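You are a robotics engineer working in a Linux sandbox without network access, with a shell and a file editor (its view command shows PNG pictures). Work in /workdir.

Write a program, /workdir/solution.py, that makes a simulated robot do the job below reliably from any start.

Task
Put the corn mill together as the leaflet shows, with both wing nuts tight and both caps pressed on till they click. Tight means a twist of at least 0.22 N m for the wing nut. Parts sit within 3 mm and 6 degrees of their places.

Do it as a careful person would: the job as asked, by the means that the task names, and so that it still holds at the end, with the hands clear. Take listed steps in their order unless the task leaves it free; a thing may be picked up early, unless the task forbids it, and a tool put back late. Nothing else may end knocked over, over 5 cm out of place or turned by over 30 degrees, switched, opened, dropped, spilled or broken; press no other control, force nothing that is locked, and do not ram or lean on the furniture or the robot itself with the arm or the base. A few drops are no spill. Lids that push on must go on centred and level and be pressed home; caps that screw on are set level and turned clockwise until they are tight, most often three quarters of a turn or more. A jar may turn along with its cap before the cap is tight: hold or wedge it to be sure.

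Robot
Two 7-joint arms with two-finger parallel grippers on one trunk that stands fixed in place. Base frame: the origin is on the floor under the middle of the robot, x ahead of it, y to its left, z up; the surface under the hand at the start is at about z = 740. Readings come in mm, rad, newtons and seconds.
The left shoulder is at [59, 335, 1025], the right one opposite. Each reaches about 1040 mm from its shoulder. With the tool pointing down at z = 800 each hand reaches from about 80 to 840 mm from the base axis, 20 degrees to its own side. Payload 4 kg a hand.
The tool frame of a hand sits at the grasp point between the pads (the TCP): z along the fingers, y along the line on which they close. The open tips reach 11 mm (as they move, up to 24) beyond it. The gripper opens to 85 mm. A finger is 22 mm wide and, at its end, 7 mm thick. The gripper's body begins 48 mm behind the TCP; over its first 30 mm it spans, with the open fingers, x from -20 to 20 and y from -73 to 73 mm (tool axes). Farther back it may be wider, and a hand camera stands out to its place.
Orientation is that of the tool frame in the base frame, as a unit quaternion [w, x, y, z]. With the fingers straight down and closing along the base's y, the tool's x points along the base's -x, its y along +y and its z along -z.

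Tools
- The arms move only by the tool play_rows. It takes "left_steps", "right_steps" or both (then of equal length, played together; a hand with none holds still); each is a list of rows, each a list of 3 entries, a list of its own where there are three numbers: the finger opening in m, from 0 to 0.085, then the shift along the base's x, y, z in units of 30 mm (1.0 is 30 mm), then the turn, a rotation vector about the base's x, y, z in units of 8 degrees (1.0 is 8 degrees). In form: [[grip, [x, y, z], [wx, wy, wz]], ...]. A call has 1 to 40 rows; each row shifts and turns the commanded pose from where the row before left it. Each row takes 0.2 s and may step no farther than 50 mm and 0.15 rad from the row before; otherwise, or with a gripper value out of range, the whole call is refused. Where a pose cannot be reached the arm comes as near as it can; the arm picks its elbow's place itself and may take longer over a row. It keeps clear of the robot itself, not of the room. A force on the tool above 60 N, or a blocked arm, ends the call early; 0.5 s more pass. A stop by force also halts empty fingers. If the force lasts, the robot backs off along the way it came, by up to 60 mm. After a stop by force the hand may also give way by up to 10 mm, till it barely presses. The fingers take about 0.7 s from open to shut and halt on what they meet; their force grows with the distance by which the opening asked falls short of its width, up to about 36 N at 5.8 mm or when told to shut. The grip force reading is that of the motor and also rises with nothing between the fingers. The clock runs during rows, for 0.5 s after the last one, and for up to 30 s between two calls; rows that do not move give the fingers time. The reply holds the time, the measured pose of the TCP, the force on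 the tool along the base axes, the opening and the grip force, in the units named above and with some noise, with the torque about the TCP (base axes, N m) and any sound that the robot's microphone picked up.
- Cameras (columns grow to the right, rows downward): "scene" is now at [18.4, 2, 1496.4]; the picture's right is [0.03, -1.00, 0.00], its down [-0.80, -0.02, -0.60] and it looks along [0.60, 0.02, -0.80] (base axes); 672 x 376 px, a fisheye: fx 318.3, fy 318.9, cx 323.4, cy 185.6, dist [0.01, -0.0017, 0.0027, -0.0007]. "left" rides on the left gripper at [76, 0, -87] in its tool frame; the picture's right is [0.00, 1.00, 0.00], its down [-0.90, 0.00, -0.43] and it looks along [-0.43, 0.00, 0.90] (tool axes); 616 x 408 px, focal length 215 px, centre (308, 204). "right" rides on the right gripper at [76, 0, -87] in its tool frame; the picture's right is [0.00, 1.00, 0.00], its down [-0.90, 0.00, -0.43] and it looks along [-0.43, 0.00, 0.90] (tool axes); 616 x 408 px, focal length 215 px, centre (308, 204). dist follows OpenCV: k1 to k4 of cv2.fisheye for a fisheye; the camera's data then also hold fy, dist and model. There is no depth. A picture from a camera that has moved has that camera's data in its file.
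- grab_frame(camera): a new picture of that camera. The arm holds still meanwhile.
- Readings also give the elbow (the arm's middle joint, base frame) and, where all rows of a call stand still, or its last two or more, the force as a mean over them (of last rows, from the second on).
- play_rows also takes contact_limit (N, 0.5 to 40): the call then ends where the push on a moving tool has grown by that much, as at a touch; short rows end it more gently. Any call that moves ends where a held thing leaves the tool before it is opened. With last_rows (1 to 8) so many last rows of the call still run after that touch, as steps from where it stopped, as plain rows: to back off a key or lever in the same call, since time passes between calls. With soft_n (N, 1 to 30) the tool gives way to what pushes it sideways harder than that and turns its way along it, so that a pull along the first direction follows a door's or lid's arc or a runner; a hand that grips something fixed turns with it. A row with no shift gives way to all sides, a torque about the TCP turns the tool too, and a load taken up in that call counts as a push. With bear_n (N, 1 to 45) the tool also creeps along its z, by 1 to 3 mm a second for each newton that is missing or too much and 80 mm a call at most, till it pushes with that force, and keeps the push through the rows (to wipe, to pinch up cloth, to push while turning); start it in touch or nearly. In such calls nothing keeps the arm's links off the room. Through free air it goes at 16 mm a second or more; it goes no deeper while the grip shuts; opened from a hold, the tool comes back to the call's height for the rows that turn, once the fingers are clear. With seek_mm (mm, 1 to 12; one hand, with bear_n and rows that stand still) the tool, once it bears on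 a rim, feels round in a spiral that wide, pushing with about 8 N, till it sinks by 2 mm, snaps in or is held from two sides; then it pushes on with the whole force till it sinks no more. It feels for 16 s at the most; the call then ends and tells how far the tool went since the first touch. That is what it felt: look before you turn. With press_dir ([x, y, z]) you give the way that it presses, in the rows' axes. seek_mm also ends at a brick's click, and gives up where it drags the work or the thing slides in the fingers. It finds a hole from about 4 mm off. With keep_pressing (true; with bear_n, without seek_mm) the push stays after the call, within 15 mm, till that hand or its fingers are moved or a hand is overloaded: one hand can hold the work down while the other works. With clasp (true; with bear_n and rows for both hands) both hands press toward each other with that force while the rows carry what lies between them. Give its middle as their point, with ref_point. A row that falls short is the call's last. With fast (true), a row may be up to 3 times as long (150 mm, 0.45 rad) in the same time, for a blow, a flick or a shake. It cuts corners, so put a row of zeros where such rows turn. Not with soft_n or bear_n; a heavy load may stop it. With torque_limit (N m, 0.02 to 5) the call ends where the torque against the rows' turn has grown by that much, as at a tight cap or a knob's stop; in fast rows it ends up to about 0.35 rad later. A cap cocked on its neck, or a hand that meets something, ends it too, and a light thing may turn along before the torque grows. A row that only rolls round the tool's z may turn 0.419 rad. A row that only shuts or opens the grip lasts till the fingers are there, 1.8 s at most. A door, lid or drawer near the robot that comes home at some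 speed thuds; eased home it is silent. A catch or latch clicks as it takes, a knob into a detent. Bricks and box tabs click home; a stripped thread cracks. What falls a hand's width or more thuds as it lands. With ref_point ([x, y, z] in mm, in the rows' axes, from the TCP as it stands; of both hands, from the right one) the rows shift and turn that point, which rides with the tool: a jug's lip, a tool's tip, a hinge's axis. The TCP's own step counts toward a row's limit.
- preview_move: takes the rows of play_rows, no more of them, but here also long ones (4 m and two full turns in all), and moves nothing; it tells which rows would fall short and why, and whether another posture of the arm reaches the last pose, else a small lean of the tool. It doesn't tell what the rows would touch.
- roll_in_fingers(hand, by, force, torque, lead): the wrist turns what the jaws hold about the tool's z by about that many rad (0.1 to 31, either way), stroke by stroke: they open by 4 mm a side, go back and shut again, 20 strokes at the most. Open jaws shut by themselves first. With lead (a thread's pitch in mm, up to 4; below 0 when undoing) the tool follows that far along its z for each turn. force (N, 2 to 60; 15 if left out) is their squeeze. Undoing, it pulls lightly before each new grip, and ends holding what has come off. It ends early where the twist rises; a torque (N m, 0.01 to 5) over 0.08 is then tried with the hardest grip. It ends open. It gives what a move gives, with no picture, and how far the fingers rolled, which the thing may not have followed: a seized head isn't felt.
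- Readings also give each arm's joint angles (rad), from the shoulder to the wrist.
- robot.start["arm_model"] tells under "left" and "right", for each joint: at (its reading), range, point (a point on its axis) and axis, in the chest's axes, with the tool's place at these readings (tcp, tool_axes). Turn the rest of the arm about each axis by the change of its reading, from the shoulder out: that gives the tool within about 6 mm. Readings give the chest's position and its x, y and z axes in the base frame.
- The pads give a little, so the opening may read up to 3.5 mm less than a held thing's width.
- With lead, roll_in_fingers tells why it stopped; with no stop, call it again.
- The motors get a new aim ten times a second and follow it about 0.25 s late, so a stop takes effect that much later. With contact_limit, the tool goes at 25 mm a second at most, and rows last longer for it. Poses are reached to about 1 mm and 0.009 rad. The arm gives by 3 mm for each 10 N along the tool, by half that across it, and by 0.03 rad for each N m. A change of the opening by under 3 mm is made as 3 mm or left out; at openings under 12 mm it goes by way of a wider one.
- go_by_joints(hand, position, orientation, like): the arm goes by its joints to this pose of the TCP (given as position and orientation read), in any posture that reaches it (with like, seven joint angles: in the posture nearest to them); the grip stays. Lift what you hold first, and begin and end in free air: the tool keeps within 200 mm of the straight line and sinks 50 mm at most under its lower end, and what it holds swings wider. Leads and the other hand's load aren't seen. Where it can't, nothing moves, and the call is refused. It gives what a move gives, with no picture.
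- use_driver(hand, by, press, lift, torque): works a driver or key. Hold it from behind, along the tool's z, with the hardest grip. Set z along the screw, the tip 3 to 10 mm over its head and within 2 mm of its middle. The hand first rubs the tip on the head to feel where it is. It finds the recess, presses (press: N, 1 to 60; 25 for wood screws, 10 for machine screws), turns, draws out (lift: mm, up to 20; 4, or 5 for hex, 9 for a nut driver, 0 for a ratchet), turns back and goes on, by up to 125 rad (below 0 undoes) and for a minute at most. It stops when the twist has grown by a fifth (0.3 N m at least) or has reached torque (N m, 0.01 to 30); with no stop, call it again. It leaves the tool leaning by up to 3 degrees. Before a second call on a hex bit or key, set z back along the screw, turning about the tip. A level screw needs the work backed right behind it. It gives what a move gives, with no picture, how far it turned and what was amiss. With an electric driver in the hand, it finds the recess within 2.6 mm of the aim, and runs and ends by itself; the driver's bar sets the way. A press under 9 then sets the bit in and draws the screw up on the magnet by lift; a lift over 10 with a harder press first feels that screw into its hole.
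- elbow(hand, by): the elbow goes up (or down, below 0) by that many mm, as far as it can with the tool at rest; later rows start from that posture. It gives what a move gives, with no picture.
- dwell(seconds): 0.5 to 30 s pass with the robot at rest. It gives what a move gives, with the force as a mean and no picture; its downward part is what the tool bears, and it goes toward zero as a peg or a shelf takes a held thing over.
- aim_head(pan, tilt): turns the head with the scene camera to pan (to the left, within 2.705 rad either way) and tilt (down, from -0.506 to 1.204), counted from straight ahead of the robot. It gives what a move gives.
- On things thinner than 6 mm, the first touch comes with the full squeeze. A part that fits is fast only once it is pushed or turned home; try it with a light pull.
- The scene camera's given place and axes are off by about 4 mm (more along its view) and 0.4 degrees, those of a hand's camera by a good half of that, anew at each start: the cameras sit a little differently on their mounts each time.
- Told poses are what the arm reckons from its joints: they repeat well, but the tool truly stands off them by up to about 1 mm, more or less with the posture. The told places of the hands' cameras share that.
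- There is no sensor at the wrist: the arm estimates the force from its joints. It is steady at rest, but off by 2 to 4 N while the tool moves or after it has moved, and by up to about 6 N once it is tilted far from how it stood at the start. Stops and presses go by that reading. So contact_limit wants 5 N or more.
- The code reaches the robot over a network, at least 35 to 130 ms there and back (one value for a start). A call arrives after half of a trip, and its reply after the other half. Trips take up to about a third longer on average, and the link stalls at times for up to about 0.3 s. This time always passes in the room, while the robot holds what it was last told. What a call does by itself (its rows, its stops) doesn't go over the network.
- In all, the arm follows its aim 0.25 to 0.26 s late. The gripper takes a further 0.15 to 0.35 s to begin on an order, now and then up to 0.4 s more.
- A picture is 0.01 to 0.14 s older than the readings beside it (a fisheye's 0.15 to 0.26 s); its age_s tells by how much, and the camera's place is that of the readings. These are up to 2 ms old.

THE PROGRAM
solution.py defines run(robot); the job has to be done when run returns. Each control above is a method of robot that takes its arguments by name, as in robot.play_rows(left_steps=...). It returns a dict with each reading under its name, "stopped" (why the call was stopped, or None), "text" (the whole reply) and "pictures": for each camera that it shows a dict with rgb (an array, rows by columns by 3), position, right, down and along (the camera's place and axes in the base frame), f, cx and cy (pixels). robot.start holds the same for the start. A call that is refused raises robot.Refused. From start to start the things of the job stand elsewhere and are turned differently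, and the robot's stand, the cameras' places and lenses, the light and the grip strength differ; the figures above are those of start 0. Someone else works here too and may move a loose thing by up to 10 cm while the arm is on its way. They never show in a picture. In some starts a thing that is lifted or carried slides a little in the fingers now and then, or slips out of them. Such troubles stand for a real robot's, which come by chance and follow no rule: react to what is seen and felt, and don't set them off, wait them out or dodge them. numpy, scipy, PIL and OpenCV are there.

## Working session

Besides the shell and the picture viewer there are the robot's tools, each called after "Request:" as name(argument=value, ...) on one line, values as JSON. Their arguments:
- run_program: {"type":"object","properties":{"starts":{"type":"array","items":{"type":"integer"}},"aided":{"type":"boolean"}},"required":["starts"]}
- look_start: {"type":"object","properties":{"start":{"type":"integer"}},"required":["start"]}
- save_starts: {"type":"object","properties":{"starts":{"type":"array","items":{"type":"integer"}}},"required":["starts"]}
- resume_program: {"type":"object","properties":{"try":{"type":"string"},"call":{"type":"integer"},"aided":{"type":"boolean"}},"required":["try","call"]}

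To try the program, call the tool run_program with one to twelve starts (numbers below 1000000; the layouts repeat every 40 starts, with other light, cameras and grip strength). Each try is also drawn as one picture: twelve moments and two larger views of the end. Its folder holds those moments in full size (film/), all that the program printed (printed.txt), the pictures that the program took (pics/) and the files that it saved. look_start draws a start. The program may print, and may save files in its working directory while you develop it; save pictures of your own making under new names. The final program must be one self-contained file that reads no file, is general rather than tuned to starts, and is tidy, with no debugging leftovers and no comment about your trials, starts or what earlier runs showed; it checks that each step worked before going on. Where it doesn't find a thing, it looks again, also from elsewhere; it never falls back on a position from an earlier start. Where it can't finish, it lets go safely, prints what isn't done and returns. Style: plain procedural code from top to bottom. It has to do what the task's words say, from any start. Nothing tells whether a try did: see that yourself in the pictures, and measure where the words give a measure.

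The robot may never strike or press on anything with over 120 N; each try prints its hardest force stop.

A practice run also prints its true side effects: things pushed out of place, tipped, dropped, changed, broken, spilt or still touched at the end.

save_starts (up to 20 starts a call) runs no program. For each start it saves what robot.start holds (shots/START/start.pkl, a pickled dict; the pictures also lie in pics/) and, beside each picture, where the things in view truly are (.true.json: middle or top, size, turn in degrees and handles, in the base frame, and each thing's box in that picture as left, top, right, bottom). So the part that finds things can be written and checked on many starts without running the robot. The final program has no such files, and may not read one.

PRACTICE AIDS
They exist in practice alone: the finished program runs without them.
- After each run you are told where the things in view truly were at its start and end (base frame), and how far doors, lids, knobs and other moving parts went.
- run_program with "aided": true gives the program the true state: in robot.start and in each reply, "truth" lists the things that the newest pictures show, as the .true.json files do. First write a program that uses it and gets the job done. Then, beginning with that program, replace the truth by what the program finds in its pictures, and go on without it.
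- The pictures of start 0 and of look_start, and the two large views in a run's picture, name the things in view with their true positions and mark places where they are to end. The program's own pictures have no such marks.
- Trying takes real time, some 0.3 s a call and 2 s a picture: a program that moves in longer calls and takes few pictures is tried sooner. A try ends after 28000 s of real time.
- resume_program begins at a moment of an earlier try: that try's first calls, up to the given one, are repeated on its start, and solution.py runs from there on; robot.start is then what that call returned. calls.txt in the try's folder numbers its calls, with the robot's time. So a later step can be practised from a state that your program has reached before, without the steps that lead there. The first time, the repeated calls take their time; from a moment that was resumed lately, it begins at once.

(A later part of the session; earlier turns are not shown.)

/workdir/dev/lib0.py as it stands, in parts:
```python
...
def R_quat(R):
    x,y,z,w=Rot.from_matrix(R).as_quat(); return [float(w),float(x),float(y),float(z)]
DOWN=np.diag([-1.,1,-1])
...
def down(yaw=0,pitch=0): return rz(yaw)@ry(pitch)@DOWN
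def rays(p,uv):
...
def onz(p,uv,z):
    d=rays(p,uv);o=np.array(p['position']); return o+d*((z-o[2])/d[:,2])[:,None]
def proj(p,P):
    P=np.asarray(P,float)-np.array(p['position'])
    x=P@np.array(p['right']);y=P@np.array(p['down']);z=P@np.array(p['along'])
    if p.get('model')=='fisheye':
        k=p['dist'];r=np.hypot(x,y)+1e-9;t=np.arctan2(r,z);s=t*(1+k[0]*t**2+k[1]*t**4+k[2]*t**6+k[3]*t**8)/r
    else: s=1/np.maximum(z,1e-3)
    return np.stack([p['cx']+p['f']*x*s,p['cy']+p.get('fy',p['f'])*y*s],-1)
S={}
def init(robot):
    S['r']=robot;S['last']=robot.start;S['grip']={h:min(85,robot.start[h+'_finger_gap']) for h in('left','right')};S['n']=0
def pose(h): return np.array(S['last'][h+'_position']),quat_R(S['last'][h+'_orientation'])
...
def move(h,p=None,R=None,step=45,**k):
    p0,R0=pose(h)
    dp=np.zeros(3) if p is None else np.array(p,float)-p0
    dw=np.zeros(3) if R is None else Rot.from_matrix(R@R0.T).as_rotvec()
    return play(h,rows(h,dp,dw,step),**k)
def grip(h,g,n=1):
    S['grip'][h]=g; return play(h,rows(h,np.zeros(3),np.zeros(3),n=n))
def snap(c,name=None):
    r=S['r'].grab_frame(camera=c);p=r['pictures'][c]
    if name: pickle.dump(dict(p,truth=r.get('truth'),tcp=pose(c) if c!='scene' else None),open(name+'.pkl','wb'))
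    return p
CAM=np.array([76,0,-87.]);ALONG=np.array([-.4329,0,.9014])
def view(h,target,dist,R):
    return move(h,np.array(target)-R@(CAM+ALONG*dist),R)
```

View /tmp/m1.png

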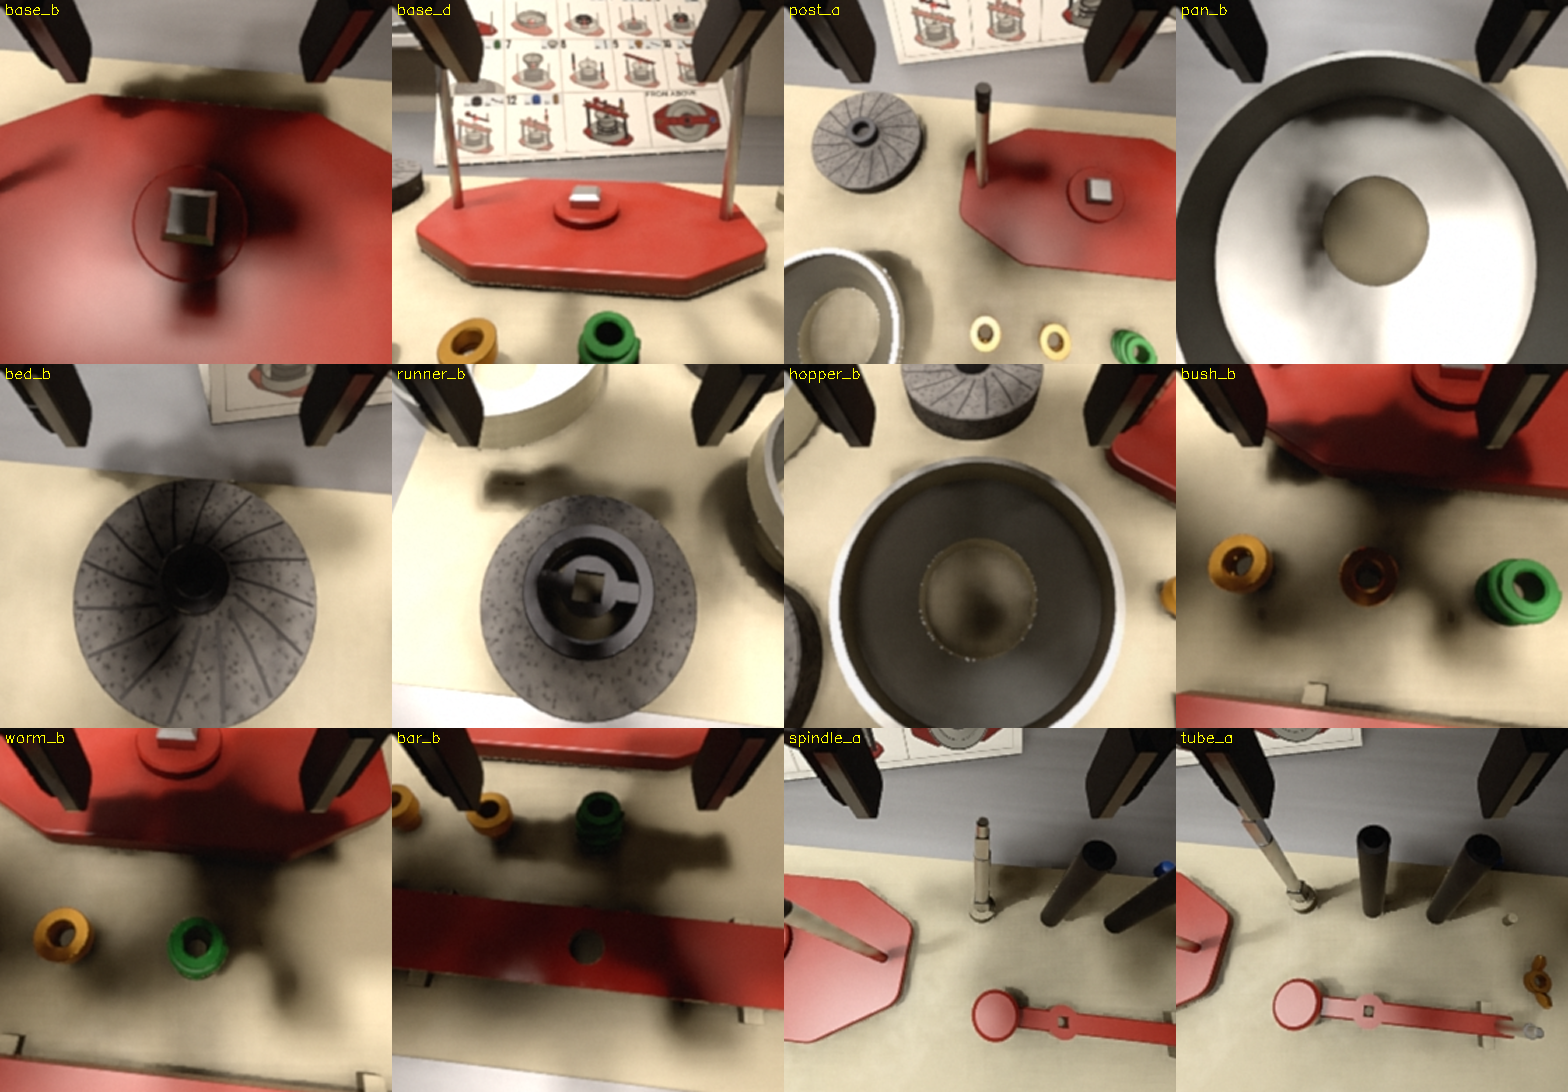

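View /tmp/m.png

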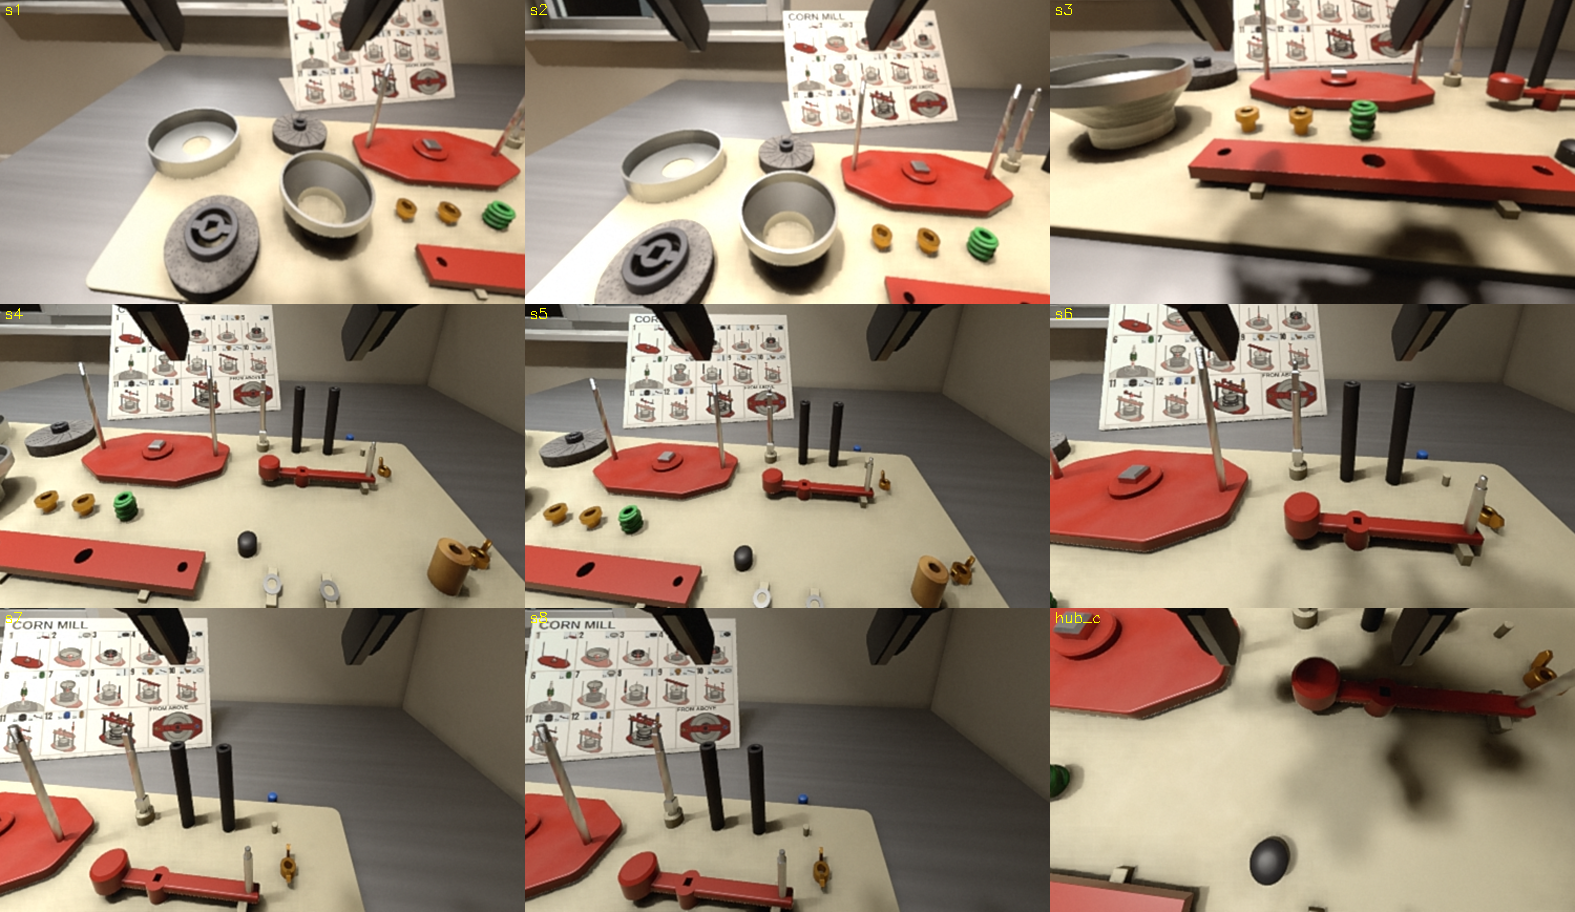

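```bash
cd /workdir; cat > dev/ba.py <<'E'
import sys,glob,os;sys.path.insert(0,'/workdir/dev')
from lib0 import *
from scipy.optimize import least_squares
def load(d): return {os.path.basename(f)[:-4]:pickle.load(open(f,'rb')) for f in sorted(glob.glob(d+'/*.pkl'))}
def corr(p,x):
    M=np.c_[p['right'],p['down'],p['along']];u,_,v=np.linalg.svd(M);M=u@v
    M2=M@Rot.from_rotvec(x[3:6]/1000).as_matrix()
    q=dict(p,position=p['position']+M@x[:3],right=M2[:,0],down=M2[:,1],along=M2[:,2])
    if len(x)>6: q.update(f=p['f']+x[6],cx=p['cx']+x[7],cy=p['cy']+x[8])
    return q
def und(p,uv,k):
    c=np.array([p['cx'],p['cy']]);d=(uv-c)/p['f'];return c+p['f']*d*(1+k/100*(d**2).sum(1))[:,None]
def epi(a,b,ua,ub):
    d1=rays(a,ua);d2=rays(b,ub);B=b['position']-a['position'];n=np.cross(d1,d2);nn=np.linalg.norm(n,axis=1)
    t1=(np.cross(B,d2)*n).sum(1)/nn**2;t2=(np.cross(B,d1)*n).sum(1)/nn**2
    return (n@B)/nn/np.hypot(t1,t2)*a['f'],t1,t2
def calib(ps):
    s=cv2.SIFT_create(1500,contrastThreshold=.02,enable_precise_upscale=True)
    F=[]
    for p in ps:
        m=np.zeros((408,616),np.uint8);m[:232]=1
        k,d=s.detectAndCompute(p['rgb'],m);F.append((np.array([q.pt for q in k]),d))
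    pairs=[]
    for i in range(len(ps)):
        for j in range(i):
            if np.linalg.norm(ps[i]['position']-ps[j]['position'])<20 or len(F[i][0])<5 or len(F[j][0])<5: continue
            mm=[m for m,n in cv2.BFMatcher().knnMatch(F[i][1],F[j][1],k=2) if m.distance<.7*n.distance]
            if len(mm)<8: continue
            ua=F[i][0][[m.queryIdx for m in mm]];ub=F[j][0][[m.trainIdx for m in mm]]
            e,t1,t2=epi(ps[i],ps[j],ua,ub);ok=(abs(e)<3)&(t1>60)&(t2>60)&(t1<900)
            if ok.sum()>=8: pairs.append((i,j,ua[ok][:60],ub[ok][:60]))
    def res(x):
        q=[corr(p,x[:9]) for p in ps];k=x[9] if len(x)>9 else 0
        return np.concatenate([epi(q[i],q[j],und(q[i],a,k),und(q[j],b,k))[0] for i,j,a,b in pairs]+[x[:3]*.05])
    print(len(pairs),'pairs; initial',np.median(abs(res(np.zeros(6)))))
    for n in (6,9,10):
        r=least_squares(res,np.zeros(n),loss='cauchy',f_scale=.3,diff_step=None);print(r.x.round(2),np.median(abs(r.fun)))
    return r.x
if __name__=='__main__':
    D=load(sys.argv[1])
    T={}
    for p in D.values():
        for t in p['truth'] or []: T[t['name']]=t
    for t in T.values():
        if 'nut' in t['name'] or 'cap' in t['name'] or len(t)>7: print(t)
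    print(T.keys())
    rn=('spindle','tube','washer','hub','pin','grip','cap','s4','s5','s6','s7','s8')
    calib([p for n,p in D.items() if not n.startswith(rn)])
    calib([p for n,p in D.items() if n.startswith(rn)])
E
python3 dev/ba.py runs/004_start1; grep -c STOP runs/004_start1/printed.txt; head -5 runs/004_start1/printed.txt; pip list 2>/dev/null | head -40; which gcc g++ cc
```

```text
{'name': 'wing nut', 'centre': [470.0, -356.0, 760.0], 'size': [38.0, 17.0, 20.0], 'yaw': 174.0, 'tilt': 0, 'foot_top_z': [750.0, 770.0]}
dict_keys(['corn mill base', 'masa pan', 'furrowed bed stone', 'bronze bush', 'steel spindle', 'runner stone', 'feed worm', 'corn hopper', 'spacer tube', 'bridge bar', 'washer', 'crank arm', 'wooden crank grip', 'wing nut'])
31 pairs; initial 0.2888698929245642
[-45.58  -0.53  -1.69  -6.15   0.3    2.2 ] 0.2343448850716196
[-36.1   -1.3   -1.52  -5.18   1.04   2.31   0.18   0.65  -0.4 ] 0.23427062530772008
[-3.605e+01 -1.270e+00 -1.530e+00 -5.280e+00  1.020e+00  2.310e+00
  1.900e-01  6.500e-01 -3.700e-01  1.000e-02] 0.23195341205637332
26 pairs; initial 0.15521707751013641
[-2.89 -0.98 -3.32 -0.88  3.82  0.61] 0.14517755610669236
[-1.8  -2.07 -3.26  5.45  1.91  0.54  0.34 -0.43 -1.48] 0.14851998187108661
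[-1.63 -1.46 -3.11  4.15  1.19  0.34  0.28 -0.56 -1.19  0.17] 0.15006871482095485
0which: no gcc in (/usr/local/sbin:/usr/local/bin:/usr/sbin:/usr/bin:/sbin:/bin)
which: no g++ in (/usr/local/sbin:/usr/local/bin:/usr/sbin:/usr/bin:/sbin:/bin)
which: no cc in (/usr/local/sbin:/usr/local/bin:/usr/sbin:/usr/bin:/sbin:/bin)
```

```bash
cd /workdir; python3 - <<'E'
import sys;sys.path.insert(0,'/workdir/dev')
from lib0 import *
L=lambda n:pickle.load(open(f'runs/004_start1/{n}.pkl','rb'))
print(onz(L('hub_c'),(557-(1270-1050)/1.05,289-(860-608)/1.05),762))
E
cat dev/lib0.py > solution.py; cat >> solution.py <<'E'
def run(robot):
    init(robot)
    def brief(r,h,tag): print(tag,r['t'],r[h+'_position'],r[h+'_force'],r[h+'_torque'],r[h+'_finger_gap'],r[h+'_gripper_force'],r[h+'_joint angles'])
    for h,T in (('left',[559,210,780]),('right',[430,-100,780])):
        for k,(yaw,d) in enumerate(((0,270),(45,300),(90,270),(135,300),(180,270),(225,300),(270,270))):
            brief(view(h,T,d,down(yaw)),h,'cal');snap(h,'cal_%s%d'%(h,k))
        move(h,None,down(135));move(h,[450,300 if h=='left' else -300,1050],down(0))
    def inspect(h,name,x,y,tip,yaw,op,w):
        o='right' if h=='left' else 'left';s=1 if h=='left' else -1
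        S['grip'][h]=op
        move(h,[x,y,max(900,tip+70)],down(yaw));move(h,[x,y,tip+60],down(yaw));snap(h,name+'_pre');brief(move(h,[x,y,tip+24],down(yaw),step=10),h,name+' at')
        brief(grip(h,0),h,name+' grip');snap(h,name+'_grip')
        move(h,[x,y,tip+55],step=10);move(h,[400,s*200,max(960,tip+70)]);move(h,[400,s*(w-10),1130+(tip-750)],down(yaw));brief(robot.dwell(seconds=1),h,name+' held');snap(h,name+'_held');snap(o,name+'_under')
        move(h,[400,s*(w-10),1050+(tip-750)]);snap(o,name+'_side')
        if tip>850:
            move(h,[400,s*(w-25),1070]);snap(o,name+'_side2')
        move(h,[400,s*200,1050]);move(h,[x,y,max(900,tip+70)]);move(h,[x,y,tip+55],down(yaw));brief(move(h,[x,y,tip+23],down(yaw),contact_limit=10),h,name+' back');grip(h,op);move(h,[x,y,max(900,tip+70)]);move(h,[400,s*200,1000])
    r=robot.go_by_joints(hand='right',position=[400,-40,1120],orientation=R_quat(down(90,-100)));S['last']=r;brief(r,'right','obs')
    inspect('left','bed',559,210,778,30,50,55)
    inspect('left','runner',366,332,775,0,80,55)
    inspect('left','hopper',404+50,206,800,90,30,60)
    inspect('left','pan',536-75,395,766,90,30,80)
    inspect('left','bush',398,50,763,90,45,45)
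    move('left',[400,300,1100],down(0))
    S['last']=robot.go_by_joints(hand='right',position=[450,-300,1090],orientation=R_quat(down(0)),like=robot.start['right_joint angles'])
    r=robot.go_by_joints(hand='left',position=[400,40,1120],orientation=R_quat(down(-90,-100)));S['last']=r;brief(r,'left','obs')
    inspect('right','nut',470,-356,756,-6,40,30)
    inspect('right','tube',530,-230,850,84,40,35)
    inspect('right','spindle',536,-170,865,84,40,35)
E
```

```text
[[ 354.4659696  -157.21980732  762.        ]]
```

Request:
run_program(starts=[1], aided=true)

```text
start 1: the program crashed; ended at 36 s after 33 calls; force stops 0; side effects: none; picture: runs/005_start1/film.png
truly, at the start (base frame, mm): corn mill base middle [504.0, 4.0, 832.0], turned -96.0 degrees; masa pan middle [536.0, 395.0, 768.0], turned 77.0 degrees; furrowed bed stone middle [559.0, 210.0, 769.0], turned -60.0 degrees; bronze bush middle [403.0, 100.0, 760.0], turned -96.0 degrees; bronze bush middle [398.0, 50.0, 760.0], turned -96.0 degrees; steel spindle middle [536.0, -170.0, 822.0], turned -96.0 degrees; runner stone middle [366.0, 332.0, 769.0], turned 81.0 degrees; feed worm middle [392.0, -4.0, 765.0], turned -96.0 degrees; corn hopper middle [404.0, 206.0, 780.0], turned -96.0 degrees; spacer tube middle [530.0, -230.0, 811.0], turned -96.0 degrees; spacer tube middle [525.0, -284.0, 811.0], turned -96.0 degrees; bridge bar middle [333.0, 2.0, 762.0], turned -96.0 degrees; washer middle [314.0, -177.0, 758.0], turned -96.0 degrees; washer middle [309.0, -227.0, 758.0], turned -96.0 degrees; crank arm middle [448.0, -244.0, 788.0], turned -96.0 degrees; wooden crank grip middle [320.0, -336.0, 772.0], turned 177.0 degrees
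truly, at the end (base frame, mm): corn mill base middle [504.0, 4.0, 832.0], turned -96.0 degrees; masa pan middle [536.0, 395.0, 768.0], turned 77.0 degrees; furrowed bed stone middle [559.0, 210.0, 769.0], turned -60.0 degrees; bronze bush middle [403.0, 100.0, 760.0], turned -96.0 degrees; bronze bush middle [398.0, 50.0, 760.0], turned -96.0 degrees; steel spindle middle [536.0, -170.0, 822.0], turned -96.0 degrees; runner stone middle [366.0, 332.0, 769.0], turned 81.0 degrees; feed worm middle [392.0, -4.0, 765.0], turned -96.0 degrees; corn hopper middle [404.0, 206.0, 780.0], turned -96.0 degrees; spacer tube middle [530.0, -230.0, 811.0], turned -96.0 degrees; spacer tube middle [525.0, -284.0, 811.0], turned -96.0 degrees; bridge bar middle [333.0, 2.0, 762.0], turned -96.0 degrees; washer middle [314.0, -177.0, 758.0], turned -96.0 degrees; washer middle [309.0, -227.0, 758.0], turned -96.0 degrees; crank arm middle [448.0, -244.0, 788.0], turned -96.0 degrees; wooden crank grip middle [320.0, -336.0, 772.0], turned 177.0 degrees
cal 1.0 [518.0, 210.5, 936.1] [0.1, 3.1, -1.6] [-0.45, 0.01, 0.13] 85.2 0.1 [-0.18, 0.592, -0.695, 1.564, 0.403, 1.134, 2.538]
cal 2.9 [521.7, 172.6, 964.6] [-0.1, 4.6, -0.8] [-0.64, 0.07, 0.03] 85.2 0.0 [0.016, 0.546, -0.503, 1.464, 0.274, 1.203, 1.792]
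cal 4.9 [558.7, 168.5, 935.1] [-0.7, 2.0, -1.0] [-0.37, -0.11, 0.08] 85.2 0.1 [0.141, 0.623, -0.293, 1.381, 0.185, 1.166, 1.117]
cal 6.8 [596.7, 172.0, 964.3] [0.4, 2.8, -2.8] [-0.45, 0.15, 0.05] 85.2 0.0 [0.232, 0.654, -0.099, 1.196, 0.063, 1.286, 0.457]
cal 8.7 [599.5, 209.7, 935.9] [0.0, 2.8, 0.5] [-0.43, 0.08, 0.15] 85.2 0.0 [0.264, 0.663, 0.087, 1.271, -0.059, 1.213, -0.176]
cal 10.8 [597.2, 248.5, 963.7] [0.8, 1.3, 0.0] [-0.23, 0.15, -0.04] 85.2 0.0 [0.297, 0.623, 0.278, 1.265, -0.173, 1.278, -0.799]
cal 12.8 [558.5, 251.0, 936.0] [-0.2, 3.1, -0.3] [-0.45, 0.06, 0.07] 85.2 0.1 [0.44, 0.579, 0.468, 1.477, -0.274, 1.152, -1.501]
cal 23.5 [389.2, -100.8, 937.4] [0.7, -3.7, 0.4] [0.47, 0.08, -0.08] 85.2 0.3 [-0.127, 0.592, -1.115, 1.798, 0.586, 1.131, 1.955]
cal 26.2 [391.9, -137.1, 961.8] [-0.1, -1.3, -1.7] [0.12, -0.07, -0.01] 85.2 0.0 [-0.339, 0.672, -1.395, 1.805, 0.696, 1.276, 2.688]
cal 28.2 [430.3, -140.2, 936.9] [1.8, 0.6, -0.3] [-0.07, 0.22, -0.14] 85.2 0.0 [-0.213, 1.34, -2.005, 1.747, 1.243, 1.941, 3.063]
cal 29.2 [431.0, -140.7, 938.0] [-0.2, -1.4, -1.3] [0.21, -0.05, -0.1] 85.2 0.0 [-0.169, 1.41, -2.096, 1.744, 1.29, 2.049, 3.056]
cal 30.1 [431.0, -140.6, 937.9] [0.8, -2.1, -2.7] [0.32, 0.11, -0.11] 85.2 0.0 [-0.169, 1.41, -2.094, 1.744, 1.29, 2.049, 3.065]
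cal 31.1 [429.9, -139.3, 937.9] [0.6, -2.5, -1.8] [0.35, 0.06, -0.12] 85.2 0.0 [-0.164, 1.407, -2.094, 1.752, 1.293, 2.047, 3.065]
cal 32.0 [428.5, -139.0, 938.1] [0.1, -3.3, -1.1] [0.44, 0.05, -0.1] 85.2 0.1 [-0.164, 1.407, -2.094, 1.756, 1.29, 2.046, 3.06]
Traceback (most recent call last):
  File "solution.py", line 73, in run
    r=robot.go_by_joints(hand='right',position=[400,-40,1120],orientation=R_quat(down(90,-100)));S['last']=r;brief(r,'right','obs')
Refused: it found no way there; nothing moved
```

```bash
cd /workdir; cat runs/005_start1/printed.txt | cut -c1-170 | head -20
```

```text
cal 1.0 [518.0, 210.5, 936.1] [0.1, 3.1, -1.6] [-0.45, 0.01, 0.13] 85.2 0.1 [-0.18, 0.592, -0.695, 1.564, 0.403, 1.134, 2.538]
cal 2.9 [521.7, 172.6, 964.6] [-0.1, 4.6, -0.8] [-0.64, 0.07, 0.03] 85.2 0.0 [0.016, 0.546, -0.503, 1.464, 0.274, 1.203, 1.792]
cal 4.9 [558.7, 168.5, 935.1] [-0.7, 2.0, -1.0] [-0.37, -0.11, 0.08] 85.2 0.1 [0.141, 0.623, -0.293, 1.381, 0.185, 1.166, 1.117]
cal 6.8 [596.7, 172.0, 964.3] [0.4, 2.8, -2.8] [-0.45, 0.15, 0.05] 85.2 0.0 [0.232, 0.654, -0.099, 1.196, 0.063, 1.286, 0.457]
cal 8.7 [599.5, 209.7, 935.9] [0.0, 2.8, 0.5] [-0.43, 0.08, 0.15] 85.2 0.0 [0.264, 0.663, 0.087, 1.271, -0.059, 1.213, -0.176]
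cal 10.8 [597.2, 248.5, 963.7] [0.8, 1.3, 0.0] [-0.23, 0.15, -0.04] 85.2 0.0 [0.297, 0.623, 0.278, 1.265, -0.173, 1.278, -0.799]
cal 12.8 [558.5, 251.0, 936.0] [-0.2, 3.1, -0.3] [-0.45, 0.06, 0.07] 85.2 0.1 [0.44, 0.579, 0.468, 1.477, -0.274, 1.152, -1.501]
cal 23.5 [389.2, -100.8, 937.4] [0.7, -3.7, 0.4] [0.47, 0.08, -0.08] 85.2 0.3 [-0.127, 0.592, -1.115, 1.798, 0.586, 1.131, 1.955]
cal 26.2 [391.9, -137.1, 961.8] [-0.1, -1.3, -1.7] [0.12, -0.07, -0.01] 85.2 0.0 [-0.339, 0.672, -1.395, 1.805, 0.696, 1.276, 2.688]
cal 28.2 [430.3, -140.2, 936.9] [1.8, 0.6, -0.3] [-0.07, 0.22, -0.14] 85.2 0.0 [-0.213, 1.34, -2.005, 1.747, 1.243, 1.941, 3.063]
cal 29.2 [431.0, -140.7, 938.0] [-0.2, -1.4, -1.3] [0.21, -0.05, -0.1] 85.2 0.0 [-0.169, 1.41, -2.096, 1.744, 1.29, 2.049, 3.056]
cal 30.1 [431.0, -140.6, 937.9] [0.8, -2.1, -2.7] [0.32, 0.11, -0.11] 85.2 0.0 [-0.169, 1.41, -2.094, 1.744, 1.29, 2.049, 3.065]
cal 31.1 [429.9, -139.3, 937.9] [0.6, -2.5, -1.8] [0.35, 0.06, -0.12] 85.2 0.0 [-0.164, 1.407, -2.094, 1.752, 1.293, 2.047, 3.065]
cal 32.0 [428.5, -139.0, 938.1] [0.1, -3.3, -1.1] [0.44, 0.05, -0.1] 85.2 0.1 [-0.164, 1.407, -2.094, 1.756, 1.29, 2.046, 3.06]
Traceback (most recent call last):
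  File "solution.py", line 73, in run
```

```bash
cd /workdir; cat > dev/kin.py <<'E'
import sys;sys.path.insert(0,'/workdir/dev')
from lib0 import *
from scipy.optimize import least_squares
d=pickle.load(open('/workdir/shots/1/start.pkl','rb'));AM=d['arm_model']
def fk(h,q):
    m=AM[h];R=np.eye(3);t=np.zeros(3);J=[]
    for a,p,ax,qi in zip(m['at'],m['point'],m['axis'],q):
        p=np.array(p);J.append(R@p+t+[0,0,1024.7]);Ri=Rot.from_rotvec(np.array(ax)*(qi-a)).as_matrix();t=t+R@(p-Ri@p);R=R@Ri
    return R@m['tcp']+t+[0,0,1024.7],R@np.array(m['tool_axes']).T,J
def ik(h,p,R,q0):
    rg=np.array(AM[h]['range'])
    def f(q):
        a,b,_=fk(h,q);return np.r_[a-p,300*Rot.from_matrix(b@R.T).as_rotvec(),(q-q0)*.3]
    r=least_squares(f,np.clip(q0,rg[:,0]+.01,rg[:,1]-.01),bounds=(rg[:,0],rg[:,1]));return r.x,np.linalg.norm(r.fun[:6])
if __name__=='__main__':
    for h,s in (('right',-1),('left',1)):
        q=np.array(AM[h]['at'])
        for t in np.linspace(0,1,6):
            R=Rot.from_rotvec(Rot.from_matrix(down(-s*60,-100)@DOWN.T).as_rotvec()*t).as_matrix()@DOWN
            q,e=ik(h,np.array([520,s*(300-260*t),1120]),R,q);print(h,q.round(2),round(e,1),fk(h,q)[2][3].round(),fk(h,q)[2][5].round())
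E
python3 dev/kin.py
```

```text
right [-0.55  0.61 -1.25  1.15  0.58  1.74  2.61] 0.0 [ 256. -461. 1374.] [ 520. -300. 1430.]
right [-0.9   0.55 -1.59  1.51  0.58  1.27  2.63] 0.0 [ 185. -506. 1386.] [ 430. -310. 1410.]
right [-1.14  0.63 -1.85  1.84  0.72  0.79  2.6 ] 0.0 [ 149. -556. 1369.] [ 362. -325. 1353.]
right [-1.22  0.6  -1.74  2.13  0.86  0.13  2.63] 0.0 [ 126. -552. 1376.] [ 326. -335. 1267.]
right [-0.93  0.61 -1.29  2.31  0.74 -0.58  3.05] 0.0 [ 193. -524. 1374.] [ 328. -330. 1167.]
right [-0.14  0.63 -0.3   2.3   0.96 -1.47  3.05] 0.0 [ 302. -371. 1366.] [ 368. -304. 1066.]
left [-0.36  0.44 -0.73  1.16  0.29  1.64  2.84] 0.0 [ 222.  399. 1407.] [ 520.  300. 1430.]
left [-0.71  0.25 -0.98  1.51  0.08  1.15  3.05] 0.0 [ 130.  400. 1434.] [ 430.  310. 1410.]
left [-1.26  0.39 -1.67  1.84  0.21  0.65  3.05] 0.0 [  96.  481. 1416.] [ 362.  325. 1353.]
left [-1.24  0.55 -1.71  2.13  0.43  0.1   3.05] 0.0 [ 118.  539. 1386.] [ 326.  335. 1267.]
left [-0.93  0.61 -1.3   2.31  0.74 -0.58  3.05] 0.0 [ 193.  524. 1374.] [ 328.  330. 1167.]
left [-0.14  0.63 -0.3   2.3   0.96 -1.47  3.05] 0.0 [ 302.  371. 1366.] [ 368.  304. 1066.]
```

```bash
cd /workdir; python3 - <<'E'
import sys;sys.path.insert(0,'dev')
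from kin import *
for h,s in (('right',-1),):
    q=np.array(AM[h]['at'])
    for y in (0,60,120,150): q,e=ik(h,np.array([520,s*300,1120]),down(s*y),q)
    for t in np.linspace(0,1,8):
        q,e=ik(h,np.array([520+180*t,s*(300-230*t),1120+80*t]),down(s*150,115*t),q);print(h,q.round(2),round(e,1),fk(h,q)[2][3].round(),fk(h,q)[2][5].round())
E
cat dev/lib0.py > solution.py; cat >> solution.py <<'E'
def run(robot):
    init(robot)
    def brief(r,h,tag): print(tag,r['t'],r[h+'_position'],r[h+'_force'],r[h+'_torque'],r[h+'_finger_gap'],r[h+'_gripper_force'])
    for h,T,s in (('left',[559,210,780],1),('right',[520,0,800],-1)):
        for k,(yaw,d) in enumerate(((0,270),(45,300),(90,270),(135,300),(180,270),(225,300),(270,270))):
            view(h,T,d,down(s*yaw));snap(h,'cal_%s%d'%(h,k))
        move(h,None,down(s*135));move(h,[450,350*s,1050],down(0))
    def inspect(h,name,x,y,tip,yaw,op,w):
        o='right' if h=='left' else 'left';s=1 if h=='left' else -1
        p,R=pose(o);c=p+R@CAM;a=R@ALONG
        S['grip'][h]=op
        move(h,[x,y,max(900,tip+70)],down(yaw));move(h,[x,y,tip+60],down(yaw));snap(h,name+'_pre');brief(move(h,[x,y,tip+24],down(yaw),step=10),h,name+' at')
        brief(grip(h,0),h,name+' grip');snap(h,name+'_grip')
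        up=np.array([0,0,tip+24-750.])
        move(h,[x,y,tip+55],step=10);move(h,[x,y,1100]);move(h,[500,s*200,1200]);move(h,c+a*w+up+[0,s*80,60],down(s*130));move(h,c+a*w+up+[0,0,w*.7],down(s*130));brief(robot.dwell(seconds=1),h,name+' held');snap(h,name+'_held');snap(o,name+'_under')
        move(h,c+a*w+up+[0,0,-3]);snap(o,name+'_side')
        if tip>845:
            move(h,c+a*145+up);move(h,c+a*145+[0,0,90]);snap(o,name+'_side2');move(h,c+a*145+up)
        move(h,[500,s*200,1250]);move(h,[x,y,1100],down(yaw));move(h,[x,y,tip+55],down(yaw));brief(move(h,[x,y,tip+23],down(yaw),contact_limit=10),h,name+' back');grip(h,op);move(h,[x,y,1000])
    def observer(h,s):
        move(h,[450,s*300,1100],down(s*150));brief(move(h,[590,-s*50,1130],down(s*135,115)),h,'obs')
    observer('right',-1)
    inspect('left','bed',559,210,778,30,50,95)
    inspect('left','runner',366,332,775,0,80,95)
    inspect('left','hopper',404+50,206,800,90,30,100)
    inspect('left','pan',536-75,395,766,90,30,110)
    inspect('left','bush',398,50,763,90,45,70)
    move('left',[400,350,1100],down(0))
    move('right',[450,-300,1100],down(-150));move('right',None,down(0))
    observer('left',1)
    inspect('right','nut',470,-356,756,-6,40,70)
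    inspect('right','cap',354.5,-157,754,-90,40,70)
    inspect('right','tube',530,-230,850,-96,40,70)
    inspect('right','spindle',536,-170,865,-96,40,70)
E
```

```text
right [-0.32  0.42 -0.64  1.16  0.25  1.63  0.26] 0.0 [ 219. -389. 1410.] [ 520. -300. 1430.]
right [-0.44  0.3  -0.68  1.34  0.1   1.29  0.31] 0.0 [ 165. -387. 1428.] [ 470. -311. 1428.]
right [-0.57  0.19 -0.73  1.55 -0.11  0.92  0.45] 0.0 [ 119. -376. 1439.] [ 426. -318. 1403.]
right [-0.74  0.15 -0.87  1.76 -0.44  0.54  0.74] 0.0 [  96. -373. 1442.] [ 394. -319. 1356.]
right [-0.69  0.18 -0.87  1.95 -1.6   0.26  1.88] 0.0 [ 110. -381. 1439.] [ 378. -310. 1293.]
right [-0.28  0.27 -0.49  2.08 -2.61  0.63  2.88] 0.0 [ 164. -366. 1431.] [ 383. -289. 1219.]
right [ 0.04  0.46 -0.22  2.1  -2.81  1.13  3.05] 0.0 [ 247. -328. 1402.] [ 409. -256. 1142.]
right [ 0.27  0.7  -0.03  1.97 -2.92  1.53  3.05] 0.0 [ 321. -264. 1348.] [ 457. -210. 1069.]
```

Request:
run_program(starts=[1], aided=true)

```text
start 1: the program ran to its end; ended at 334 s after 245 calls; force stops 0; side effects: none; picture: runs/006_start1/film.png
truly, at the start (base frame, mm): corn mill base middle [504.0, 4.0, 832.0], turned -96.0 degrees; masa pan middle [536.0, 395.0, 768.0], turned 77.0 degrees; furrowed bed stone middle [559.0, 210.0, 769.0], turned -60.0 degrees; bronze bush middle [403.0, 100.0, 760.0], turned -96.0 degrees; bronze bush middle [398.0, 50.0, 760.0], turned -96.0 degrees; steel spindle middle [536.0, -170.0, 822.0], turned -96.0 degrees; runner stone middle [366.0, 332.0, 769.0], turned 81.0 degrees; feed worm middle [392.0, -4.0, 765.0], turned -96.0 degrees; corn hopper middle [404.0, 206.0, 780.0], turned -96.0 degrees; spacer tube middle [530.0, -230.0, 811.0], turned -96.0 degrees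; spacer tube middle [525.0, -284.0, 811.0], turned -96.0 degrees; bridge bar middle [333.0, 2.0, 762.0], turned -96.0 degrees; washer middle [314.0, -177.0, 758.0], turned -96.0 degrees; washer middle [309.0, -227.0, 758.0], turned -96.0 degrees; crank arm middle [448.0, -244.0, 788.0], turned -96.0 degrees; wooden crank grip middle [320.0, -336.0, 772.0], turned 177.0 degrees
truly, at the end (base frame, mm): corn mill base middle [504.0, 4.0, 832.0], turned -96.0 degrees; masa pan middle [536.0, 396.0, 768.0], turned 78.0 degrees; bronze bush middle [403.0, 100.0, 760.0], turned -96.0 degrees; bronze bush middle [399.0, 50.0, 760.0], turned -96.0 degrees; steel spindle middle [536.0, -170.0, 822.0], turned -96.0 degrees; runner stone middle [366.0, 332.0, 769.0], turned 81.0 degrees; feed worm middle [392.0, -4.0, 765.0], turned -96.0 degrees; corn hopper middle [404.0, 206.0, 780.0], turned -96.0 degrees; spacer tube middle [530.0, -229.0, 811.0], turned -96.0 degrees; spacer tube middle [525.0, -284.0, 811.0], turned -96.0 degrees; bridge bar middle [333.0, 2.0, 762.0], turned -96.0 degrees; washer middle [314.0, -177.0, 758.0], turned -96.0 degrees; washer middle [309.0, -227.0, 758.0], turned -96.0 degrees; crank arm middle [448.0, -244.0, 788.0], turned -96.0 degrees; wooden crank grip middle [320.0, -336.0, 772.0], turned 177.0 degrees; wing nut middle [340.0, -384.0, 760.0], turned -64.0 degrees
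5.2 38.0
hopper at 119.0 [453.7, 205.6, 824.1] [-0.5, 3.0, 0.2] [-0.33, -0.17, 0.33] 30.0 0.0
hopper grip 120.4 [453.8, 205.6, 824.4] [-0.3, 2.8, 0.4] [-0.38, -0.14, 0.34] 5.2 35.7
hopper held 129.3 [525.2, 173.5, 1228.5] [-1.2, 3.5, -2.7] [-0.51, -0.09, -0.02] 5.2 34.7
hopper back 137.1 [454.0, 205.9, 824.4] [0.1, 2.3, 2.1] [-0.38, 0.01, 0.14] 5.2 35.5
pan at 145.6 [461.0, 395.6, 789.5] [-0.5, 1.9, 0.2] [-0.24, 0.03, 0.19] 30.0 0.0
pan grip 147.1 [461.1, 395.6, 789.8] [0.3, 1.9, 0.1] [-0.21, -0.09, 0.17] 3.2 32.9
pan held 158.2 [533.8, 169.1, 1222.6] [-0.4, 3.9, -4.4] [-0.56, 0.17, 0.17] 3.2 33.7
pan back 167.8 [461.8, 395.0, 789.8] [0.5, 1.9, 0.0] [-0.38, -0.14, 0.07] 3.2 33.8
bush at 178.1 [397.6, 50.6, 786.9] [0.2, 2.9, -0.6] [-0.4, 0.18, 0.14] 44.8 0.0
bush grip 180.0 [397.1, 50.2, 787.1] [-0.3, 3.1, -0.8] [-0.43, 0.11, 0.16] 22.0 38.1
bush held 190.3 [530.5, 143.0, 1230.4] [-0.4, 3.0, -0.5] [-0.4, 0.05, -0.04] 22.0 37.9
bush back 199.6 [398.3, 49.8, 787.2] [-0.6, 2.4, 2.3] [-0.25, 0.04, 0.11] 21.6 37.4
obs 224.8 [590.2, -51.2, 1131.0] [-0.6, 6.1, 1.0] [1.27, 0.06, -0.41] 45.6 0.1
nut at 228.9 [470.4, -356.2, 780.1] [0.2, -1.1, -1.2] [0.11, -0.12, -0.04] 40.0 0.0
nut grip 230.4 [470.8, -356.1, 780.5] [-0.1, -1.0, -1.0] [0.13, -0.19, -0.04] 16.8 37.8
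nut held 241.3 [529.1, -148.3, 1223.0] [-0.9, -3.0, 0.4] [0.4, -0.23, -0.06] 16.8 37.5
nut back 249.8 [469.9, -355.9, 780.3] [-2.6, -1.8, 4.0] [0.23, -0.3, 0.05] 16.8 37.3
cap at 258.1 [354.5, -157.2, 777.5] [1.0, 0.4, -0.6] [-0.07, 0.01, -0.04] 39.6 0.1
cap grip 259.5 [354.6, -157.3, 777.5] [0.9, 0.3, -0.5] [-0.05, -0.01, -0.02] 20.8 37.6
cap held 268.8 [528.5, -149.0, 1220.9] [-1.1, -2.5, -1.5] [0.33, -0.24, -0.07] 20.8 38.3
cap back 277.3 [354.1, -156.8, 777.4] [0.7, -1.0, 1.0] [0.02, 0.03, -0.01] 20.8 37.5
tube at 285.6 [531.4, -230.2, 873.7] [-0.6, -0.5, -2.1] [0.06, -0.2, -0.03] 40.0 0.1
tube grip 287.0 [531.2, -230.2, 873.7] [-0.3, -0.5, 1.1] [-0.01, -0.1, -0.03] 18.0 38.1
tube held 295.5 [516.2, -170.9, 1240.8] [-0.8, -1.4, -1.7] [0.16, -0.07, -0.03] 18.0 37.2
tube back 305.6 [530.0, -230.9, 873.7] [-2.8, 0.1, 0.7] [-0.17, -0.29, 0.05] 18.0 37.5
spindle at 311.4 [535.9, -170.4, 888.3] [-0.7, -0.9, -0.3] [0.05, -0.21, -0.01] 39.6 0.0
spindle grip 312.8 [535.8, -170.2, 888.6] [-0.8, -1.0, -0.1] [0.05, -0.19, -0.02] 6.8 37.3
spindle held 321.1 [513.4, -176.6, 1236.3] [1.9, -2.3, -3.0] [0.31, 0.15, -0.02] 6.8 37.8
spindle back 330.7 [536.3, -169.8, 888.6] [-0.3, 0.2, 0.6] [-0.13, -0.07, 0.01] 6.8 37.6
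```

```bash
cd /workdir; head -10 runs/006_start1/printed.txt; python3 - <<'E'
import sys;sys.path.insert(0,'dev')
from ba import *
D=load('runs/006_start1')
ims=[]
for n,w in (('bed_under',280),('bed_side',280),('runner_under',280),('runner_side',280),('hopper_side',400),('hopper_under',400),('bush_side',130),('bush_under',130),('nut_side',130),('nut_under',130),('cap_side',130),('cap_under',130),('tube_under',130),('spindle_side',260),('spindle_side2',300)):
    cy=204-w*.3 if 'side' in n else 60
    if n=='spindle_side2': cy=190
    y0=int(max(0,cy-w*.5));im=D[n]['rgb'][y0:y0+w,308-w//2:308+w//2]
    im=((im/255.)**.65*255).astype(np.uint8)
    im=cv2.resize(im,(310,310),interpolation=cv2.INTER_CUBIC)[:,:,::-1].copy();cv2.putText(im,n,(4,304),0,.5,(0,255,255),1);ims.append(im)
cv2.imwrite('/tmp/m.png',np.vstack([np.hstack(ims[i:i+5]) for i in range(0,15,5)]))
E
```

```text
obs 54.5 [590.3, 49.2, 1128.7] [-0.7, -4.6, -7.0] [0.36, -0.28, 0.45] 85.2 0.1
bed at 60.6 [559.3, 209.6, 801.5] [0.0, 3.0, 0.7] [-0.44, 0.05, 0.19] 50.4 0.0
bed grip 62.5 [559.2, 210.1, 801.9] [1.4, 2.5, -0.1] [-0.34, 0.04, 0.13] 26.0 37.9
bed held 71.9 [529.0, 166.9, 1225.3] [0.4, 0.7, -5.7] [-0.07, 0.01, 0.14] 26.0 38.2
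bed back 79.7 [558.3, 210.1, 801.9] [-1.0, 2.6, -0.8] [-0.29, -0.17, 0.26] 26.0 37.8
runner at 88.8 [366.5, 331.5, 798.9] [-0.3, 2.4, -2.0] [-0.35, 0.01, 0.05] 80.4 0.1
runner grip 90.8 [366.5, 332.2, 799.0] [-1.1, 1.4, -2.0] [-0.09, -0.14, 0.0] 55.2 37.5
runner held 101.7 [529.9, 165.1, 1225.4] [-1.2, 2.8, -6.5] [-0.54, -0.23, 0.06] 55.2 37.6
runner back 110.6 [366.0, 332.1, 799.0] [-2.2, 2.1, -1.2] [-0.37, -0.24, 0.12] 55.2 38.0
hopper at 119.0 [453.7, 205.6, 824.1] [-0.5, 3.0, 0.2] [-0.33, -0.17, 0.33] 30.0 0.0
```

View /tmp/m.png

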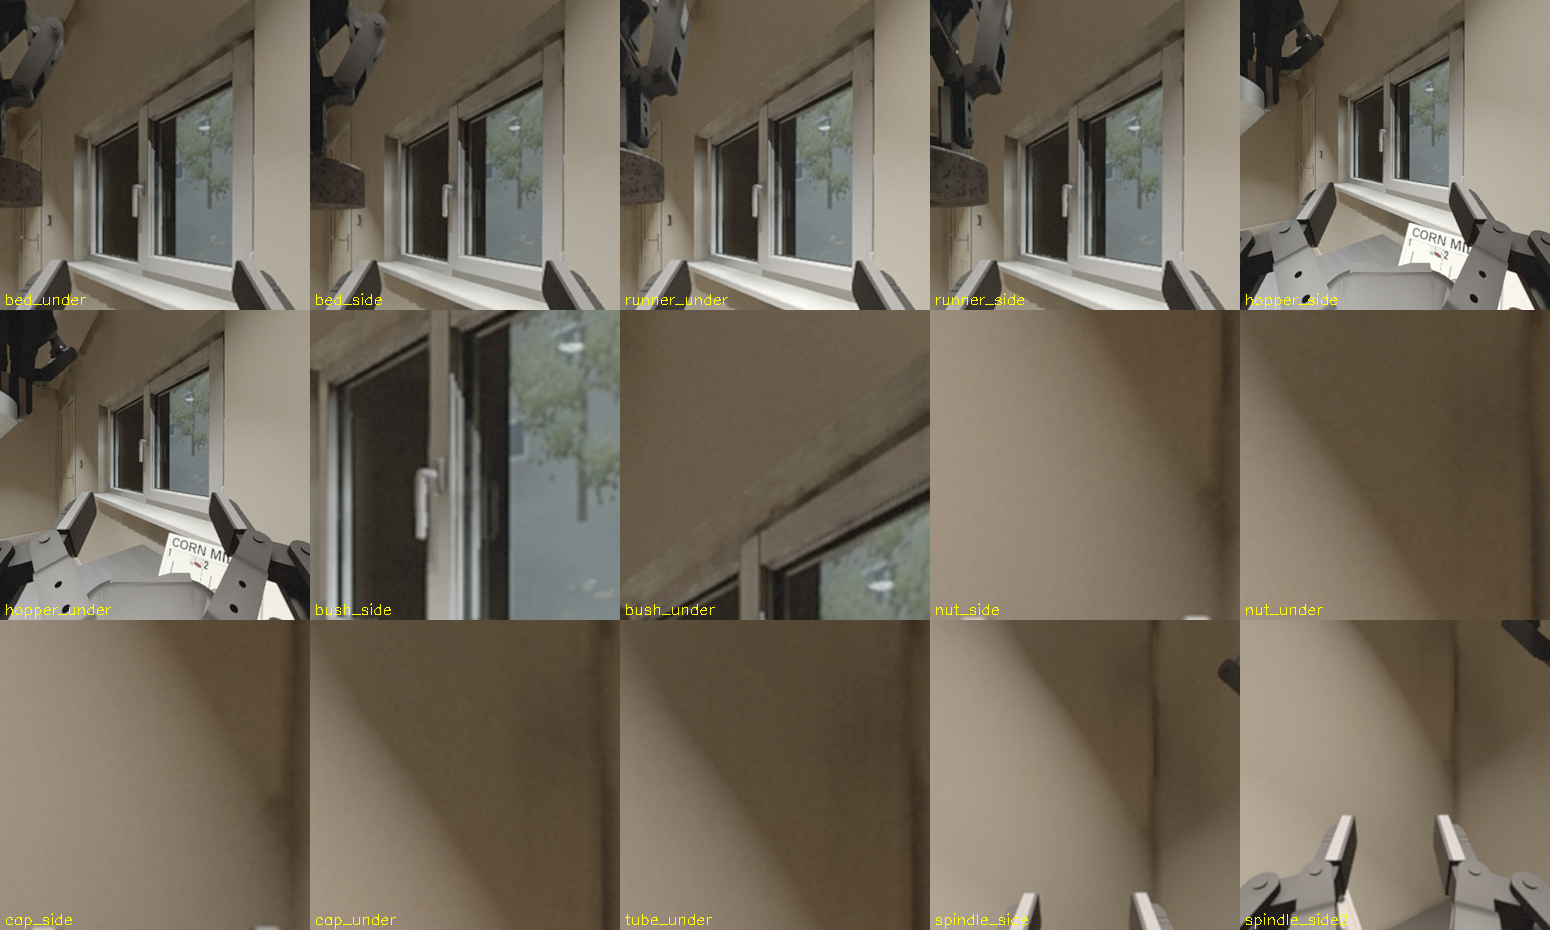

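```bash
cd /workdir; cat >> dev/ba.py <<'E'
def plane(p,c,u,v,w,h,sc):
    a,b=np.meshgrid((np.arange(int(w*sc))+.5)/sc-w/2,(np.arange(int(h*sc))+.5)/sc-h/2)
    uv=proj(p,np.array(c)+a[...,None]*np.array(u)-b[...,None]*np.array(v)).astype(np.float32)
    return cv2.remap(p['rgb'],uv[...,0],uv[...,1],cv2.INTER_CUBIC)[:,:,::-1].copy()
def side(p,c,w,h,sc,z0=None,g=.65,tick=10):
    d=np.array(c)-p['position'];u=np.cross(d,[0,0,1]);u/=np.linalg.norm(u)
    im=plane(p,c,u,[0,0,1],w,h,sc);im=(np.clip(im/np.percentile(im,99.5),0,1)**g*255).astype(np.uint8)
    z0=c[2] if z0 is None else z0
    for z in range(int((z0-h/2)//tick*tick),int(z0+h/2)+1,tick):
        y=int((h/2-(z-z0))*sc);cv2.line(im,(0,y),(8,y),(0,255,255));cv2.putText(im,str(z),(10,y+4),0,.35,(0,255,255))
    for x in range(-100,101,tick):
        X=int((x+w/2)*sc);cv2.line(im,(X,0),(X,12 if x==0 else 6),(0,255,255))
    return im
E
python3 - <<'E'
import sys;sys.path.insert(0,'dev')
from ba import *
D=load('runs/006_start1')
X={h:calib([p for n,p in D.items() if n.startswith('cal_'+h)]) for h in ('left','right')}
ims=[]
for n,tip,zc,w in (('bed_under',778,770,120),('runner_under',775,770,120),('bush_under',763,762,50),('nut_under',756,762,50),('cap_under',754,762,50),('spindle_side',865,820,160),('spindle_side',865,770,60),('tube_side',850,770,60)):
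    p=D[n];t=D[n.split('_')[0]+'_held']['tcp'][0]
    ims.append(side(p,t+[0,0,zc-tip-24],w,w,360/w,zc)[:359,:359])
cv2.imwrite('/tmp/m.png',np.vstack([np.hstack(ims[i:i+4]) for i in range(0,8,4)]))
E
```

```text
10 pairs; initial 0.546107422889278
[ 2.61 -2.68 -2.31 -7.33 -5.24  6.9 ] 0.1271793992857419
[ 1.68 -2.99 -1.76  3.63 -4.02  4.89 -4.18 -0.54 -2.34] 0.11871154412613294
[ 1.58 -3.11 -1.75  1.7  -3.66  4.06 -3.29 -0.54 -1.91 -0.1 ] 0.1207845853153092
14 pairs; initial 2.061391875952233
[ 2.96 -0.63 -0.89  2.    2.33 -2.18] 0.10201179088981485
[ 2.   -2.08  0.07 15.51  4.13 -4.97 -6.54 -0.39 -3.97] 0.08790134125469062
[  1.6   -1.17   1.31  26.89   5.66  -8.07 -12.43  -0.39  -6.4    0.75] 0.08017606056793251
```

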